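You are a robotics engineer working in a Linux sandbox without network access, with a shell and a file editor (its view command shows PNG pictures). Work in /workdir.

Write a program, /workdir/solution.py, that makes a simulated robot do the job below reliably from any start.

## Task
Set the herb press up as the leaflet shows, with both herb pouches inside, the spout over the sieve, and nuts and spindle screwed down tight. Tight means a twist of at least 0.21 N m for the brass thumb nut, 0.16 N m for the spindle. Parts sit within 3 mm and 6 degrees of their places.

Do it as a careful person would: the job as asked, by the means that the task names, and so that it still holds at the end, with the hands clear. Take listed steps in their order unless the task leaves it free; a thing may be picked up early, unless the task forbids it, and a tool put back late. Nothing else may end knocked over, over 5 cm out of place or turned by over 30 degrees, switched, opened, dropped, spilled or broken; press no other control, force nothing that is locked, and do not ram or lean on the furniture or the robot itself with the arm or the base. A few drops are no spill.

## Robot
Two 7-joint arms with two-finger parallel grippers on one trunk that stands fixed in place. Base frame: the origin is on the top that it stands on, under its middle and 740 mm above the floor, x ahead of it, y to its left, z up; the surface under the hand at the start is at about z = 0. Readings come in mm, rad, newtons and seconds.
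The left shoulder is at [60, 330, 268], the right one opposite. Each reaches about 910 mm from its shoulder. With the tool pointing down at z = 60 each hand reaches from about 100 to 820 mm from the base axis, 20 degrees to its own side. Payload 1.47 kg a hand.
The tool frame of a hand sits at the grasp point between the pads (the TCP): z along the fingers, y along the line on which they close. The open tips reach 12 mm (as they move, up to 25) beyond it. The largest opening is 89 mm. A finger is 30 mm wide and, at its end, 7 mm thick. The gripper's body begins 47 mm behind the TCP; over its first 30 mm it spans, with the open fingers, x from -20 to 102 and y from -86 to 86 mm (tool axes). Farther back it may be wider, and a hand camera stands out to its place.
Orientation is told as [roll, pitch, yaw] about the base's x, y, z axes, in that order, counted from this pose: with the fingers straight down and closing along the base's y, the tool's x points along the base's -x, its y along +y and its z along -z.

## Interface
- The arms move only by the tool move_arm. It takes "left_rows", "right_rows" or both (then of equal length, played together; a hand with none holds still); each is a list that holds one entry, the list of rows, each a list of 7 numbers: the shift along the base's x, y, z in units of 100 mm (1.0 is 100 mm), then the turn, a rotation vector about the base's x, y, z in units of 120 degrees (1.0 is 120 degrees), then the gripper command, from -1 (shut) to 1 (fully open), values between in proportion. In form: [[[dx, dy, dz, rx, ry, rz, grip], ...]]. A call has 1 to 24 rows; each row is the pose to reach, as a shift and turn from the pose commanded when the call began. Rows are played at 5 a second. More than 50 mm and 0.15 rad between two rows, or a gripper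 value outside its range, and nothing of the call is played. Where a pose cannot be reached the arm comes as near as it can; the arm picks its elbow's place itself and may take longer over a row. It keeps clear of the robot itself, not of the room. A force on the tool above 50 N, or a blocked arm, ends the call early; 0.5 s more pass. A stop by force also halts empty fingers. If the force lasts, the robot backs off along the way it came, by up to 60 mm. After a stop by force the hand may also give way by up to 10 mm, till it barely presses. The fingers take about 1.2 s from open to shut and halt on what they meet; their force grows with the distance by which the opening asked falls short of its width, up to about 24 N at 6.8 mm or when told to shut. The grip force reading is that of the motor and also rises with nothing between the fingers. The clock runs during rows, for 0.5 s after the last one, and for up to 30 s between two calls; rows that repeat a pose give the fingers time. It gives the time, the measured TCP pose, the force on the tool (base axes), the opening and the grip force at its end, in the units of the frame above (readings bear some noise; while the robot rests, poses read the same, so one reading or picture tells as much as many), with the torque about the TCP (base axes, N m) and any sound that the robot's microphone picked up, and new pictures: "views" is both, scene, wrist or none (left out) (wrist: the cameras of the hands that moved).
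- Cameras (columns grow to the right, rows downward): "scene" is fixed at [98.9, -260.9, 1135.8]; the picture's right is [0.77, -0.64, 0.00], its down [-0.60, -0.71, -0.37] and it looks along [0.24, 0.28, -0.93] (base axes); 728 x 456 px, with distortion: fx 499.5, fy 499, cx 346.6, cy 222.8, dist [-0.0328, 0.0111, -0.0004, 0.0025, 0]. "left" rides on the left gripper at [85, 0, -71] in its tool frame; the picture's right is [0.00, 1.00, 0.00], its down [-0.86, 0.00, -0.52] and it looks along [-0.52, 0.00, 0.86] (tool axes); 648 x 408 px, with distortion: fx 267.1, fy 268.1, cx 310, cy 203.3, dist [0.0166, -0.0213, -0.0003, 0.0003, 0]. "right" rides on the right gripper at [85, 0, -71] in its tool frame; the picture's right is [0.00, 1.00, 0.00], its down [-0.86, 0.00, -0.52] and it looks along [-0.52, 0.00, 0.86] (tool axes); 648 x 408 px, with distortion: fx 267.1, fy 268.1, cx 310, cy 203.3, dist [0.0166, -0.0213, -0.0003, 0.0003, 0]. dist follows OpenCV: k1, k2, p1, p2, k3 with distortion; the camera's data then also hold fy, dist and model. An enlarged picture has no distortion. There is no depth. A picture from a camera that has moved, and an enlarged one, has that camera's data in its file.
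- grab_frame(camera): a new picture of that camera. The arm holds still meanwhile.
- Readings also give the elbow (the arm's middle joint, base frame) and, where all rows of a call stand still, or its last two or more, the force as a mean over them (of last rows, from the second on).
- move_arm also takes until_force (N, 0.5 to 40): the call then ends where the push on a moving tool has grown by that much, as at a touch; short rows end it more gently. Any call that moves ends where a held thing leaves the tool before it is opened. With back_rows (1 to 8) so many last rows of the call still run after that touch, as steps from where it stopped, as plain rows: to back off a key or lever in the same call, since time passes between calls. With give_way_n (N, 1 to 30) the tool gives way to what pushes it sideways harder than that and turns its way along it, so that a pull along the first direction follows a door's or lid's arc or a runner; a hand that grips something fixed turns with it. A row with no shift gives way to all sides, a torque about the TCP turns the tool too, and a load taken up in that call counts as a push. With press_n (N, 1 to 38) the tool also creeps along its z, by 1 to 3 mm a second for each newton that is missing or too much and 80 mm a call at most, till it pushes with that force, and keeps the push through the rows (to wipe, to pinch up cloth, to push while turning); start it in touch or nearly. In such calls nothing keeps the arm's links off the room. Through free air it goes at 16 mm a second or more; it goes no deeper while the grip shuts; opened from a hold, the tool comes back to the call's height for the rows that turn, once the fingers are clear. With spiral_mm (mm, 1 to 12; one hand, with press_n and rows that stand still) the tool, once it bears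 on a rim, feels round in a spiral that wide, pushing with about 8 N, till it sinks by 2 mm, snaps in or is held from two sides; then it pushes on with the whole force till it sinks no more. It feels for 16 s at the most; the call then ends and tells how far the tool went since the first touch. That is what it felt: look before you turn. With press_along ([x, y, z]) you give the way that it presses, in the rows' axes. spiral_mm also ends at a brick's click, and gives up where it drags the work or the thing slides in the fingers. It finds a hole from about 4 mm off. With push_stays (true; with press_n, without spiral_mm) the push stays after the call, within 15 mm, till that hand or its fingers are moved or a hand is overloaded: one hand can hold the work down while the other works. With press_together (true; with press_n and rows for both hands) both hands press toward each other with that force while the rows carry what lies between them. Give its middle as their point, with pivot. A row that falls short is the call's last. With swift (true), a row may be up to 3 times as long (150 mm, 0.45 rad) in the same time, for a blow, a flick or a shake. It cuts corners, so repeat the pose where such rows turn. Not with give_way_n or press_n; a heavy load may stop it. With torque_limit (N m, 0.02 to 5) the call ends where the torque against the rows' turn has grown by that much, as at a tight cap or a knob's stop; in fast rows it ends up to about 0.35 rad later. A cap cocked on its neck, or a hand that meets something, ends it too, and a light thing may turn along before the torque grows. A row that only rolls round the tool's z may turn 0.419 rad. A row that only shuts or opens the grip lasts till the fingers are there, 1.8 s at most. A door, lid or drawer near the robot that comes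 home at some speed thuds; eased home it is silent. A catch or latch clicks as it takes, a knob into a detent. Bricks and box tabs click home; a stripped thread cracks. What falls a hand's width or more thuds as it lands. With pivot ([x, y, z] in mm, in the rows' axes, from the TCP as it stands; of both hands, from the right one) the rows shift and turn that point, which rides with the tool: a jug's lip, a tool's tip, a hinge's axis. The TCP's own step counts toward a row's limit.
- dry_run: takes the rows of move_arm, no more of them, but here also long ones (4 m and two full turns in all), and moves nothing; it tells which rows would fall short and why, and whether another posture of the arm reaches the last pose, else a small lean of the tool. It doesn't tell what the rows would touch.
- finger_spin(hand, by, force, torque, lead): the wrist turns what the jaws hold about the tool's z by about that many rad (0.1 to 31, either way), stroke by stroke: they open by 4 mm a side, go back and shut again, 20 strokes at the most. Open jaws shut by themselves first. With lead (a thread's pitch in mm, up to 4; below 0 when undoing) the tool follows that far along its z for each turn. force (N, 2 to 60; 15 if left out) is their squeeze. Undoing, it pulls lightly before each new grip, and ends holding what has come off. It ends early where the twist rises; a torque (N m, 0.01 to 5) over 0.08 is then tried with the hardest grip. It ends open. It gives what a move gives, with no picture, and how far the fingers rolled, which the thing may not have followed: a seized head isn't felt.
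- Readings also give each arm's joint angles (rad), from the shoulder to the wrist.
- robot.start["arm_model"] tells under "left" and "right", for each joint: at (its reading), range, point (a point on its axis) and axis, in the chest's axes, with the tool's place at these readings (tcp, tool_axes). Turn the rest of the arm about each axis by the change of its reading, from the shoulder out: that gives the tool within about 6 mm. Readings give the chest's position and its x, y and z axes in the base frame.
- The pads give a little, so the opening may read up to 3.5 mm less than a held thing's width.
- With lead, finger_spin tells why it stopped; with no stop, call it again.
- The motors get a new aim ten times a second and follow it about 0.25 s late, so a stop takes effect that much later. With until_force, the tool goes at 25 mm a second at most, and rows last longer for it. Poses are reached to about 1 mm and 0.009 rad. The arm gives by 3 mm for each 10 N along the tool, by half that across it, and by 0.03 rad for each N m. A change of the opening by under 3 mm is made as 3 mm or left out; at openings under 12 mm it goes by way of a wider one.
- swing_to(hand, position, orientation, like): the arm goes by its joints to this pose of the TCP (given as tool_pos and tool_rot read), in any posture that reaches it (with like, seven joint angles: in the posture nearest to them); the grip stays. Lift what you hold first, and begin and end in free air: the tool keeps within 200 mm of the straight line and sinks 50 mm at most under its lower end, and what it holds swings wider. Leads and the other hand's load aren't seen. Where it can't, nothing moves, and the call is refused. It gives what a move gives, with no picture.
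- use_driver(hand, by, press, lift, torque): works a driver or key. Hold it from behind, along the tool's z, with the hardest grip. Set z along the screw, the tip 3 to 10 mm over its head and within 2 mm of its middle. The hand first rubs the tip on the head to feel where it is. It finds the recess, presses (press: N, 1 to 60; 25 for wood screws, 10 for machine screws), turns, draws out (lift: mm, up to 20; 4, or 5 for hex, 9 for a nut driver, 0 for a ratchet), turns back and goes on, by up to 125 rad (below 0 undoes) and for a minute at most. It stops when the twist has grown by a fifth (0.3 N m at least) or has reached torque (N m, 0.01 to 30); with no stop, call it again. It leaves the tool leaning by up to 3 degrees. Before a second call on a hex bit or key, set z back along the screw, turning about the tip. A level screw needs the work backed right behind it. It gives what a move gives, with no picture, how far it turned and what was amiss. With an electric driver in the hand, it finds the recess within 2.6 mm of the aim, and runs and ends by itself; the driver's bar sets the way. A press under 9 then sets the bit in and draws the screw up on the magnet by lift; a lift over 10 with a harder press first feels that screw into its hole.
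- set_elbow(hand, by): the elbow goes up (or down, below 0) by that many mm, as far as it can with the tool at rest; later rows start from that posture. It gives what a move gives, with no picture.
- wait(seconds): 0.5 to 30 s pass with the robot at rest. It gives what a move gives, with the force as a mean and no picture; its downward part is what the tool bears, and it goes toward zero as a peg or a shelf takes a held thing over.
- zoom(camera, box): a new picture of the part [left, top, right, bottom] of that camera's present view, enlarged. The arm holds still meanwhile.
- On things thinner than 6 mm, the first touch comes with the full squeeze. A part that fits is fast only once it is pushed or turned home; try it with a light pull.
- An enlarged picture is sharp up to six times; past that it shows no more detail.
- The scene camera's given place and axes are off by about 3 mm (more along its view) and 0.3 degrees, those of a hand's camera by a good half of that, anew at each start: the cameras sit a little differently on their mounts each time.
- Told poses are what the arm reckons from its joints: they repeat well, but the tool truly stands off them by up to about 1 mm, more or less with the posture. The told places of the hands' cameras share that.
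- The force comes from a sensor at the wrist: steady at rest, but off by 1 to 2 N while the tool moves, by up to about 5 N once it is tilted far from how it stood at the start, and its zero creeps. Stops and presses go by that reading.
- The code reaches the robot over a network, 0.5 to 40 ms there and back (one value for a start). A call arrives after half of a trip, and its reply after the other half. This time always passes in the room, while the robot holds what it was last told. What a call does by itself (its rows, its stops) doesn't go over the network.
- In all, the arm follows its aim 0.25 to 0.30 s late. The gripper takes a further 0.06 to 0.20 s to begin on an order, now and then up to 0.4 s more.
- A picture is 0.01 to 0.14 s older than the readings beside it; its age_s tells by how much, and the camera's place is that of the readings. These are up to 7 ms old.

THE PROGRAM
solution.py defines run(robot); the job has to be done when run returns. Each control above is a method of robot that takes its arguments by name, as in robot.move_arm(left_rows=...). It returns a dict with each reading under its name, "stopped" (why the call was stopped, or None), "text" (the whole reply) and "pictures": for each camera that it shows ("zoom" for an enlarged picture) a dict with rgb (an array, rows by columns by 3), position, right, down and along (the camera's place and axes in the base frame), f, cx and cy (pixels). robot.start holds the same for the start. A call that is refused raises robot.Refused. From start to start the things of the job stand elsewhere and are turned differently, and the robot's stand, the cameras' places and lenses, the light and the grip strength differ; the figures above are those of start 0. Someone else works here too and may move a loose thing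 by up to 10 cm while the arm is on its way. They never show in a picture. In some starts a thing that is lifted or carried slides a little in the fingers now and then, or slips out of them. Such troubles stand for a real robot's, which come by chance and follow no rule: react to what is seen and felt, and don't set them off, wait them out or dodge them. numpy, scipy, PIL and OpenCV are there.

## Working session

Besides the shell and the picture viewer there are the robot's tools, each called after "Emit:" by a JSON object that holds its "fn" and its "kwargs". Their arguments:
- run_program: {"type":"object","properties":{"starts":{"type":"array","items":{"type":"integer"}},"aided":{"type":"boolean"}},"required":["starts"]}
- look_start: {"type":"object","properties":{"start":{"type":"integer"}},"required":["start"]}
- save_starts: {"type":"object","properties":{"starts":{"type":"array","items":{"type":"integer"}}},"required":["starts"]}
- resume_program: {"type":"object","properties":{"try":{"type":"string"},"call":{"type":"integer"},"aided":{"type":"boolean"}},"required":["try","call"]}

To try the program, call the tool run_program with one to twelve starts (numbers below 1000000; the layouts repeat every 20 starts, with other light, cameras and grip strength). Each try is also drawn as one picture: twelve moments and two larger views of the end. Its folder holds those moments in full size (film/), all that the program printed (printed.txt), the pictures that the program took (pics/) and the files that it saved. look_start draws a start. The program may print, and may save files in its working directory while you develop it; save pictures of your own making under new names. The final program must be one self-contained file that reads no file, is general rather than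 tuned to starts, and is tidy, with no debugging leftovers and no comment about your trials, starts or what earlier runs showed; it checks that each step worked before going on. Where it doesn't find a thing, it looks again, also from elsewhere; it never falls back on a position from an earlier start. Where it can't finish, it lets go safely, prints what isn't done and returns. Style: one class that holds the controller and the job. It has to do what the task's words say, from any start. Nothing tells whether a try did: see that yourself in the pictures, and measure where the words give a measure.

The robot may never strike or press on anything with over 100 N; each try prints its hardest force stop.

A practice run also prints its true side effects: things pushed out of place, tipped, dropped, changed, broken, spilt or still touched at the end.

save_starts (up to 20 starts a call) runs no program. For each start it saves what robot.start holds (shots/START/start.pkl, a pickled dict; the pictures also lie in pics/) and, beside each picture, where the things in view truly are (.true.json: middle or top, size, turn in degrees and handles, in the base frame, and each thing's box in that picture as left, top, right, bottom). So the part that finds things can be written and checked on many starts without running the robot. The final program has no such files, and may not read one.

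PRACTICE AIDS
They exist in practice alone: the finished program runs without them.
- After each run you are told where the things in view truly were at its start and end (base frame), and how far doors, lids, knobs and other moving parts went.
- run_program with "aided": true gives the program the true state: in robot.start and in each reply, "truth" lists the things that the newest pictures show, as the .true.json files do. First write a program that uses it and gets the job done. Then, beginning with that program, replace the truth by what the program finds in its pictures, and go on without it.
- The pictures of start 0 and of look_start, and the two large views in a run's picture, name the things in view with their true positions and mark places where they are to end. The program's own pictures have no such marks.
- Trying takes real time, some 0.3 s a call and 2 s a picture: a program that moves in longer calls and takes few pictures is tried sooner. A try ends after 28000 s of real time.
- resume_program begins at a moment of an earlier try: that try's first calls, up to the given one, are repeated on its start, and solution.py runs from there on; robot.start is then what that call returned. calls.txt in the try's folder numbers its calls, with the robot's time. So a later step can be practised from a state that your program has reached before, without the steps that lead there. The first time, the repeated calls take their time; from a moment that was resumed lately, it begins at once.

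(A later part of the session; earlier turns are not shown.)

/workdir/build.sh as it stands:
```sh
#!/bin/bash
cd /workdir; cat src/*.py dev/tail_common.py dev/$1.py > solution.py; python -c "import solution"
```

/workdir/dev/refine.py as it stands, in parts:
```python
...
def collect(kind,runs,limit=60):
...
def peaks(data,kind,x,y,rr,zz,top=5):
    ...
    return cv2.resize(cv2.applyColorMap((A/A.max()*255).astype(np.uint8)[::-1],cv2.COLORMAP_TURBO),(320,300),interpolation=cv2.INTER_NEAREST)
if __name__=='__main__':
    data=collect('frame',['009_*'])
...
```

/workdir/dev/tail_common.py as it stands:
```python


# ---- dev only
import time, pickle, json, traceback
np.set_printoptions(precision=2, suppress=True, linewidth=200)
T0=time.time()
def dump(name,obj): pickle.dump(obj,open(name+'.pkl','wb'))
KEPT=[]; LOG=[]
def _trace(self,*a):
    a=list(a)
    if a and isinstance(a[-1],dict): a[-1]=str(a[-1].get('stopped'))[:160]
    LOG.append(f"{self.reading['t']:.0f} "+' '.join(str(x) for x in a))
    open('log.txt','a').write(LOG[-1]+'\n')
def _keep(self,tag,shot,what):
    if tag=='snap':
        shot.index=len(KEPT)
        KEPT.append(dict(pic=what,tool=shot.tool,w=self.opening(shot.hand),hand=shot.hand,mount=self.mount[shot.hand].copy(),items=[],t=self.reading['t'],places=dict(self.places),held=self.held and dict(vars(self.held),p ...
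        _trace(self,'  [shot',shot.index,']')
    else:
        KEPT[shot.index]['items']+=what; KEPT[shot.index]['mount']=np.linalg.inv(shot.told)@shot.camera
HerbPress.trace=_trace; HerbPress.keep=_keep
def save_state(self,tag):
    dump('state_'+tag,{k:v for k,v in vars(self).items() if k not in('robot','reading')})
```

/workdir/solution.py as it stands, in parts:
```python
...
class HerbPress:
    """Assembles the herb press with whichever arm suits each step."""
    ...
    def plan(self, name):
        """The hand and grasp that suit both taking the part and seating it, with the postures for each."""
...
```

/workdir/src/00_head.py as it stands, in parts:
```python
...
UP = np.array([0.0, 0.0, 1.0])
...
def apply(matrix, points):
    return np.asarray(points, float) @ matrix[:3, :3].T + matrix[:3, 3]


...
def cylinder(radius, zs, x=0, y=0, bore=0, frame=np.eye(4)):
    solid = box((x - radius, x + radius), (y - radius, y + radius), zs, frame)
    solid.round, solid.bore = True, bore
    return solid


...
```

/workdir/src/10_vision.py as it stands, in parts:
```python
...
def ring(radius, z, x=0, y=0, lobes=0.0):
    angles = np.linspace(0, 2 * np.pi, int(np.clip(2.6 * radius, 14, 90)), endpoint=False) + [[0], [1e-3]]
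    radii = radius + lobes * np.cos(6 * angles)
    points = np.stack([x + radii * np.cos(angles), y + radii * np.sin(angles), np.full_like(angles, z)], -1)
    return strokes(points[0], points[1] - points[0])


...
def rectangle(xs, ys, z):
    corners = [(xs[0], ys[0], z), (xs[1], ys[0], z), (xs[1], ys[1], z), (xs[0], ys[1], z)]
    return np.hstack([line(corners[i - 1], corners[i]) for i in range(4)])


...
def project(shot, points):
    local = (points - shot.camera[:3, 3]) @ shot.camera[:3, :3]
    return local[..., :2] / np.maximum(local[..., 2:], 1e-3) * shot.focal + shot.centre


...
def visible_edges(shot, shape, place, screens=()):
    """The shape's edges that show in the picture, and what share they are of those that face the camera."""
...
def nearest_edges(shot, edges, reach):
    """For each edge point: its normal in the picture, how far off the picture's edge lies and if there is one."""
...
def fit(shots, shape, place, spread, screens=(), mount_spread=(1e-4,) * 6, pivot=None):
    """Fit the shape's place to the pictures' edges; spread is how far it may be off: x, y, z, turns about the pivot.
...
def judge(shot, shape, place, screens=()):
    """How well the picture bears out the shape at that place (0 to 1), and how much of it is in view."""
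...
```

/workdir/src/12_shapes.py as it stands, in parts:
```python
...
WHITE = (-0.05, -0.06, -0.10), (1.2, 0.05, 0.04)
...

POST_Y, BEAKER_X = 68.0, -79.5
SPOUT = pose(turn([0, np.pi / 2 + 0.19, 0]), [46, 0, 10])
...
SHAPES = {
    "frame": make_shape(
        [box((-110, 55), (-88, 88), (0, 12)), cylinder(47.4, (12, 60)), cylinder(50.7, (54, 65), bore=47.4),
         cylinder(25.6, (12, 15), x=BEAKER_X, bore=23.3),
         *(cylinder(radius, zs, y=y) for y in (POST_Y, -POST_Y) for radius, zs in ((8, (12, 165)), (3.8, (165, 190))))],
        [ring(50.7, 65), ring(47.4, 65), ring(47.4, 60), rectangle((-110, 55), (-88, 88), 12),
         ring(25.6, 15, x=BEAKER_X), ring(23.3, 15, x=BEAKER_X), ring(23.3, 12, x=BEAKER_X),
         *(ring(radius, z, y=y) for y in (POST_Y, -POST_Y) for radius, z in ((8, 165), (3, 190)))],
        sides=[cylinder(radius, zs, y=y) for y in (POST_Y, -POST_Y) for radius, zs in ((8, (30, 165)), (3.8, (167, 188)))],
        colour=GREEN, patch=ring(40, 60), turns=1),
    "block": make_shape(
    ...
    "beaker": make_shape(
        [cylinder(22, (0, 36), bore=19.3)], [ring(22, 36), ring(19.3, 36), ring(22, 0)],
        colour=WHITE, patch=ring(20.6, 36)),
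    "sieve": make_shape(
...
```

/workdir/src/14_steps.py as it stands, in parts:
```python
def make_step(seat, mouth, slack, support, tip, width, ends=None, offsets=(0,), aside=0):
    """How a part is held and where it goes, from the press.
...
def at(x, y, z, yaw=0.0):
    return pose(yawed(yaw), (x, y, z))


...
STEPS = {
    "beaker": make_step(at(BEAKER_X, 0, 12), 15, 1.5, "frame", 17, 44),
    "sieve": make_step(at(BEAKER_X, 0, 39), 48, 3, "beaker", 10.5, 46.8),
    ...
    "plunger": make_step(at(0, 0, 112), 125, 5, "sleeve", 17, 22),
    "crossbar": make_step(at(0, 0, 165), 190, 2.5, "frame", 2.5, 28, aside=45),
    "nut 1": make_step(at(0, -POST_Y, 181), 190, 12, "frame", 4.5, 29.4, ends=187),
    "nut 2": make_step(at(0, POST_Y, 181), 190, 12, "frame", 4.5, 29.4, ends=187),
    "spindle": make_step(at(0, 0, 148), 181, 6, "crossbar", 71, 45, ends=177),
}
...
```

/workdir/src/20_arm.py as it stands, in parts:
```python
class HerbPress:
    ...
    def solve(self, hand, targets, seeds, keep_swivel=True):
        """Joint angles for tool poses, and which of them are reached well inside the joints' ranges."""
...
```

View /workdir/dev/a.png

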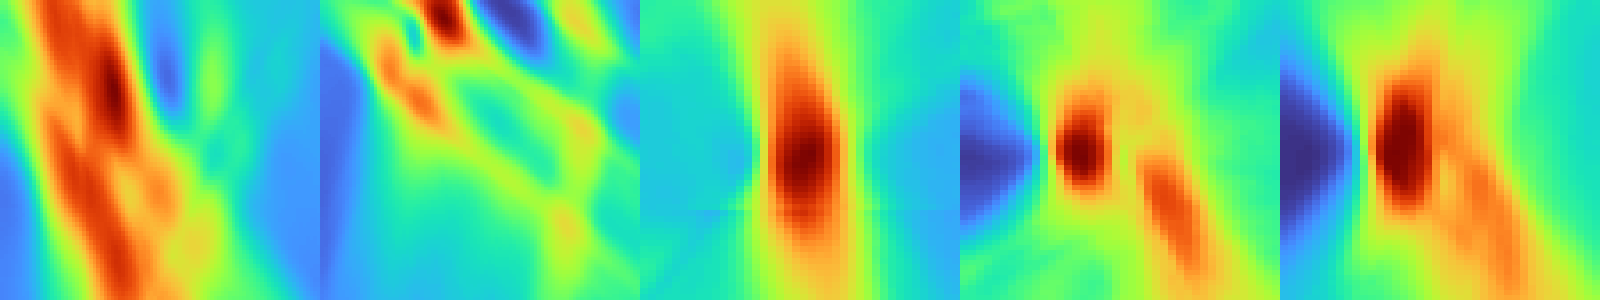

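```bash
cd /workdir; python - <<'EOF'
s=open('/workdir/src/12_shapes.py').read()
s=s.replace('''cylinder(47.4, (12, 60)), cylinder(50.7, (54, 65), bore=47.4),
         cylinder(25.6, (12, 15), x=BEAKER_X, bore=23.3),''','''cylinder(47.3, (12, 64)), cylinder(52, (57, 69), bore=48),
         cylinder(27, (12, 18), x=BEAKER_X, bore=24),''')
s=s.replace('''[ring(50.7, 65), ring(47.4, 65), ring(47.4, 60), rectangle((-110, 55), (-88, 88), 12),
         ring(25.6, 15, x=BEAKER_X), ring(23.3, 15, x=BEAKER_X), ring(23.3, 12, x=BEAKER_X),''','''[ring(52.1, 69), ring(48.4, 69), ring(47.3, 64), rectangle((-110, 55), (-88, 88), 12),
         ring(27, 18, x=BEAKER_X), ring(24.1, 18, x=BEAKER_X), ring(23.2, 15, x=BEAKER_X),''')
s=s.replace("patch=ring(40, 60)","patch=ring(40, 64)")
open('/workdir/src/12_shapes.py','w').write(s)
s=open('/workdir/dev/refine.py').read()
i=s.index("if __name__")
s=s[:i]+'''def refit(data,kind,spread=(2,2,2,.01,.01,.01)):
    return [(s,fit([s],SHAPES[kind],fit([s],SHAPES[kind],P,spread,scr),spread,scr),scr) for s,P,scr in data]
def residuals(data,kind):
    """per edge group: best radial and vertical offsets"""
    sh=SHAPES[kind]
    for gi,g in enumerate(sh.edges):
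        R=[];M=[];tot=0
        one=Rec(**{**vars(sh),'edges':[g],'sides':[]}); c=g[0].mean(0)
        for s,P,scr in data:
            try: e,_=visible_edges(s,one,P,scr)
            except Exception: continue
            if e.shape[1]<3: continue
            W=apply(P,e); n,off,ok=nearest_edges(s,W,2.5); tot+=len(ok)
            rad=np.cross(e[1]-e[0],UP)*10; rad*=np.sign(((e[0]-c)*rad).sum(1))[:,None]
            u=project(s,W[0]); cols=[((project(s,apply(P,e[0]+0.1*d))-u)*n).sum(1)*10 for d in (rad,UP,[1,0,0],[0,1,0])]
            R.append(np.array(cols).T[ok]); M.append(off[ok])
        if not R: continue
        R=np.vstack(R); M=np.concatenate(M); x=np.zeros(4)
        for _ in range(10):
            w=1/(1+(M-R@x)**2); x=np.linalg.solve(R.T@(R*w[:,None])+np.eye(4),R.T@(w*M))
        print(f'{kind} edge {gi} centre {c} r {np.linalg.norm(g[0]-c,axis=1).mean():.1f}: dr,dz,dx,dy',x,'found',round(len(M)/tot,2),'rms',np.sqrt(np.median((M-R@x)**2)).round(2))
if __name__=='__main__':
    data=refit(collect('frame',['009_*']),'frame')
    print(np.mean([judge(s,SHAPES['frame'],P,scr)[0] for s,P,scr in data])); residuals(data,'frame')
    ims=[peaks(data,'frame',BEAKER_X,0,(21,30),(9,22)),peaks(data,'frame',0,0,(45,54),(54,72),7)]
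    cv2.imwrite('dev/a.png',np.hstack(ims))
'''
open('/workdir/dev/refine.py','w').write(s)
EOF
python dev/refine.py
```

```text
0.8184236200864575Traceback (most recent call last):
  File "/workdir/dev/refine.py", line 52, in <module>
    print(np.mean([judge(s,SHAPES['frame'],P,scr)[0] for s,P,scr in data])); residuals(data,'frame')
                                                                             ~~~~~~~~~^^^^^^^^^^^^^^
  File "/workdir/dev/refine.py", line 43, in residuals
    u=project(s,W[0]); cols=[((project(s,apply(P,e[0]+0.1*d))-u)*n).sum(1)*10 for d in (rad,UP,[1,0,0],[0,1,0])]
                                                      ~~~^~
TypeError: can't multiply sequence by non-int of type 'float'
```

```bash
cd /workdir; sed -i 's/for d in (rad,UP,\[1,0,0\],\[0,1,0\])/for d in (rad,UP,np.eye(3)[0],np.eye(3)[1])/' dev/refine.py; python dev/refine.py 2>&1 | grep -v Warn
```

```text
0.8184236200864575
frame edge 0 centre [-0.  0. 69.] r 52.1: dr,dz,dx,dy [ 0.   -0.17 -0.    0.02] found 0.91 rms 0.24
frame edge 1 centre [ 0.  0. 69.] r 48.4: dr,dz,dx,dy [ 0.01 -0.05 -0.04  0.01] found 1.0 rms 0.12
frame edge 2 centre [-0. -0. 64.] r 47.3: dr,dz,dx,dy [-0.02  0.7  -0.11 -0.05] found 0.99 rms 0.34
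frame edge 3 centre [-27.5   0.   12. ] r 97.9: dr,dz,dx,dy [ 0.15 -0.01 -0.18 -0.01] found 0.99 rms 0.26
frame edge 4 centre [-79.5  -0.   18. ] r 27.0: dr,dz,dx,dy [ 0.01 -0.19  0.12  0.01] found 1.0 rms 0.2
frame edge 5 centre [-79.5  -0.   18. ] r 24.1: dr,dz,dx,dy [ 0.03 -0.5   0.22  0.01] found 0.99 rms 0.19
frame edge 6 centre [-79.5  -0.   15. ] r 23.2: dr,dz,dx,dy [-0.08 -0.92  0.16 -0.05] found 1.0 rms 0.23
frame edge 7 centre [ -0.  68. 165.] r 8.0: dr,dz,dx,dy [ 0.   -0.03  0.01 -0.02] found 0.95 rms 0.16
frame edge 8 centre [ -0.  68. 190.] r 3.0: dr,dz,dx,dy [-0.03 -0.    0.02 -0.04] found 0.96 rms 0.21
frame edge 9 centre [ -0. -68. 165.] r 8.0: dr,dz,dx,dy [ 0.02 -0.05  0.04  0.01] found 1.0 rms 0.19
frame edge 10 centre [ -0. -68. 190.] r 3.0: dr,dz,dx,dy [ 0.   -0.09  0.02  0.02] found 1.0 rms 0.14
frame (-79.5, 0) power,r,z: [(30.8, 24.1, 18.0), (27.4, 22.9, 14.6), (25.6, 22.7, 20.4), (25.2, 24.4, 10.0), (16.3, 26.7, 11.0)]
frame (0, 0) power,r,z: [(35.3, 48.5, 68.8), (27.3, 47.0, 65.4), (26.8, 47.8, 63.6), (22.0, 52.1, 68.8), (20.0, 52.0, 56.2), (19.8, 52.4, 60.8), (17.3, 50.5, 58.8)]
```

```bash
cd /workdir; python - <<'EOF'
s=open('/workdir/src/12_shapes.py').read()
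s=s.replace("cylinder(47.3, (12, 64))","cylinder(47.3, (12, 64.5))").replace("ring(47.3, 64)","ring(47.2, 64.5)").replace("ring(52.1, 69), ring(48.4, 69)","ring(52.1, 68.9), ring(48.4, 68.9)")
s=s.replace("ring(27, 18, x=BEAKER_X), ring(24.1, 18, x=BEAKER_X), ring(23.2, 15, x=BEAKER_X)","ring(27, 17.8, x=BEAKER_X), ring(24.1, 17.8, x=BEAKER_X), ring(23.1, 14.5, x=BEAKER_X)")
s=s.replace("68.0, -79.5","68.0, -79.4").replace("ring(22, 0)],\n        colour=WHITE","ring(22, 1)],\n        colour=WHITE")
open('/workdir/src/12_shapes.py','w').write(s)
s=open('/workdir/src/14_steps.py').read()
i=s.index('    "beaker": make_step'); j=s.index('    "crossbar"')
s=s[:i]+'''    "beaker": make_step(at(BEAKER_X, 0, 14.5), 18, 1.5, "frame", 17, 44),
    "sieve": make_step(at(BEAKER_X, 0, 41.5), 50.5, 3, "beaker", 10.5, 46.8),
    "pan": make_step(at(0, 0, 64.5, np.pi), 69, 2.3, "frame", 10, 5, offsets=(44, -44)),
    "disc": make_step(at(0, 0, 67.5), 74, 1.8, "pan", 3, 49, ends=70.5),
    "sleeve": make_step(at(0, 0, 67.5), 76.5, 2.5, "disc", 38, 58),
    "pouch 1": make_step(at(0, 0, 76.5), 129.5, 2, "sleeve", 9, 46.2, ends=123),
    "pouch 2": make_step(at(0, 0, 96.5), 129.5, 2, "sleeve", 9, 46.2, ends=123),
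    "plunger": make_step(at(0, 0, 116.5), 129.5, 5, "sleeve", 17, 22),
'''+s[j:]
s=s.replace("at(0, 0, 148)","at(0, 0, 152.5)")
open('/workdir/src/14_steps.py','w').write(s)
s=open('/workdir/dev/tail_common.py').read()
s=s.replace("{k:v for k,v in vars(self).items() if k not in('robot','reading')}","dict({k:v for k,v in vars(self).items() if k!='robot'},reading={k:v for k,v in self.reading.items() if k!='pictures'})")
open('/workdir/dev/tail_common.py','w').write(s)
EOF
./build.sh t_job; cat > dev/an4.py <<'EOF'
import sys,pickle,time; sys.path.insert(0,'/workdir')
from solution import *
class R: pass
r=R(); r.start=pickle.load(open('shots/1/start.pkl','rb')); self=HerbPress(r); vars(self).update(pickle.load(open('runs/009_start1/state_sieve.pkl','rb')))
rate=self.rate
def spy(hand,routes,*a,**k):
    t=time.time(); o=rate(hand,routes,*a,**k); print(hand,np.array(routes)[0,:,:3,3].ravel(),len(o),[round(x.gap) for x in o[:5]],round(time.time()-t,2)); return o
self.rate=spy
print(self.in_press,self.places['sieve'])
self.plan('sieve')
EOF
python dev/an4.py 2>&1 | tail -12
```

```text
right [298.32 343.57 113.58 298.32 343.57  73.58 298.32 343.57  33.58] 0 [] 0.01
right [266.49  39.93 108.08 266.49  39.93 108.08 266.49  39.93  75.08] 6 [19, 19, 9, 9, 9] 0.12
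Traceback (most recent call last):
  File "/workdir/dev/an4.py", line 10, in <module>
    self.plan('sieve')
    ~~~~~~~~~^^^^^^^^^
  File "/workdir/solution.py", line 1021, in plan
    require(plans, "no arm can both take it and seat it")
    ~~~~~~~^^^^^^^^^^^^^^^^^^^^^^^^^^^^^^^^^^^^^^^^^^^^^^
  File "/workdir/solution.py", line 33, in require
    raise RuntimeError(complaint)
RuntimeError: no arm can both take it and seat it
```

```bash
cd /workdir; python dev/an4.py 2>&1 | head -8; cat >> dev/an4.py <<'EOF'
EOF
sed -i 's/^self.plan(.sieve.)/T=np.array([pose(yawed(a)@DOWNWARD,(298,343,113)) for a in (0,1,2,3)]+[pose(yawed(a)@DOWNWARD,(266,40,108)) for a in (0,1,2,3)])\nfor h in HANDS:\n    q,v=self.postures(h,T,(0.,)); print(q,v,self.clearance(h,q,60,ignore=("sieve","beaker"),alone=True),self.chains[h].limits.T)/' dev/an4.py; python dev/an4.py; grep found runs/009_start1/log.txt | grep sieve
```

```text
['beaker'] [[  1.     0.     0.   298.32]
 [  0.     1.    -0.   343.57]
 [ -0.     0.     1.    -0.  ]
 [  0.     0.     0.     1.  ]]
left [298.32 343.57 113.58 298.32 343.57  73.58 298.32 343.57  33.58] 0 [] 0.03
left [266.49  39.93 108.08 266.49  39.93 108.08 266.49  39.93  75.08] 6 [19, 19, 9, 9, 9] 0.19
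right [298.32 343.57 113.58 298.32 343.57  73.58 298.32 343.57  33.58] 0 [] 0.01
right [266.49  39.93 108.08 266.49  39.93 108.08 266.49  39.93  75.08] 6 [19, 19, 9, 9, 9] 0.12
['beaker'] [[  1.     0.     0.   298.32]
 [  0.     1.    -0.   343.57]
 [ -0.     0.     1.    -0.  ]
 [  0.     0.     0.     1.  ]]
[[-0.05 -0.69  0.    2.98  0.    0.85  3.09]
 [-0.05 -0.69  0.    2.98  0.    0.85 -2.2 ]
 [-0.05 -0.69  0.    2.98  0.    0.85 -1.2 ]
 [-0.05 -0.69  0.    2.98  0.    0.85 -0.2 ]
 [ 0.95 -0.18  0.    2.62  0.    0.7  -2.19]
 [ 0.95 -0.18  0.    2.62  0.    0.7  -1.19]
 [ 0.95 -0.18  0.    2.62  0.    0.7  -0.19]
 [ 0.95 -0.18  0.    2.62  0.    0.7   0.81]] [False  True  True  True  True  True  True  True] [61.82 63.35 63.3  63.29 30.34 17.33 20.24 27.34] [[-3.05 -2.02 -3.05 -0.05 -3.05 -1.66 -3.05]
 [ 3.05  2.06  3.05  3.16  3.05  3.11  3.05]]
[[ 1.23  1.12  0.    0.64 -0.    1.38 -1.91]
 [ 1.23  1.12  0.    0.64 -0.    1.38 -2.91]
 [ 1.23  1.12  0.    0.64 -0.    1.38  2.37]
 [ 1.23  1.12  0.    0.64 -0.    1.38  1.37]
 [ 1.06  0.03  0.    2.38 -0.    0.73 -2.08]
 [ 1.06  0.03  0.    2.38 -0.    0.73 -3.08]
 [ 1.06  0.03  0.    2.38 -0.    0.73  2.2 ]
 [ 1.06  0.03  0.    2.38 -0.    0.73  1.2 ]] [ True  True  True  True  True False  True  True] [54.11 80.63 87.19 77.25 30.34 17.33 20.24 27.34] [[-3.05 -2.02 -3.05 -0.05 -3.05 -1.66 -3.05]
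 [ 3.05  2.06  3.05  3.16  3.05  3.11  3.05]]
36 found sieve [298.32 343.57  -0.  ] 0.75
```

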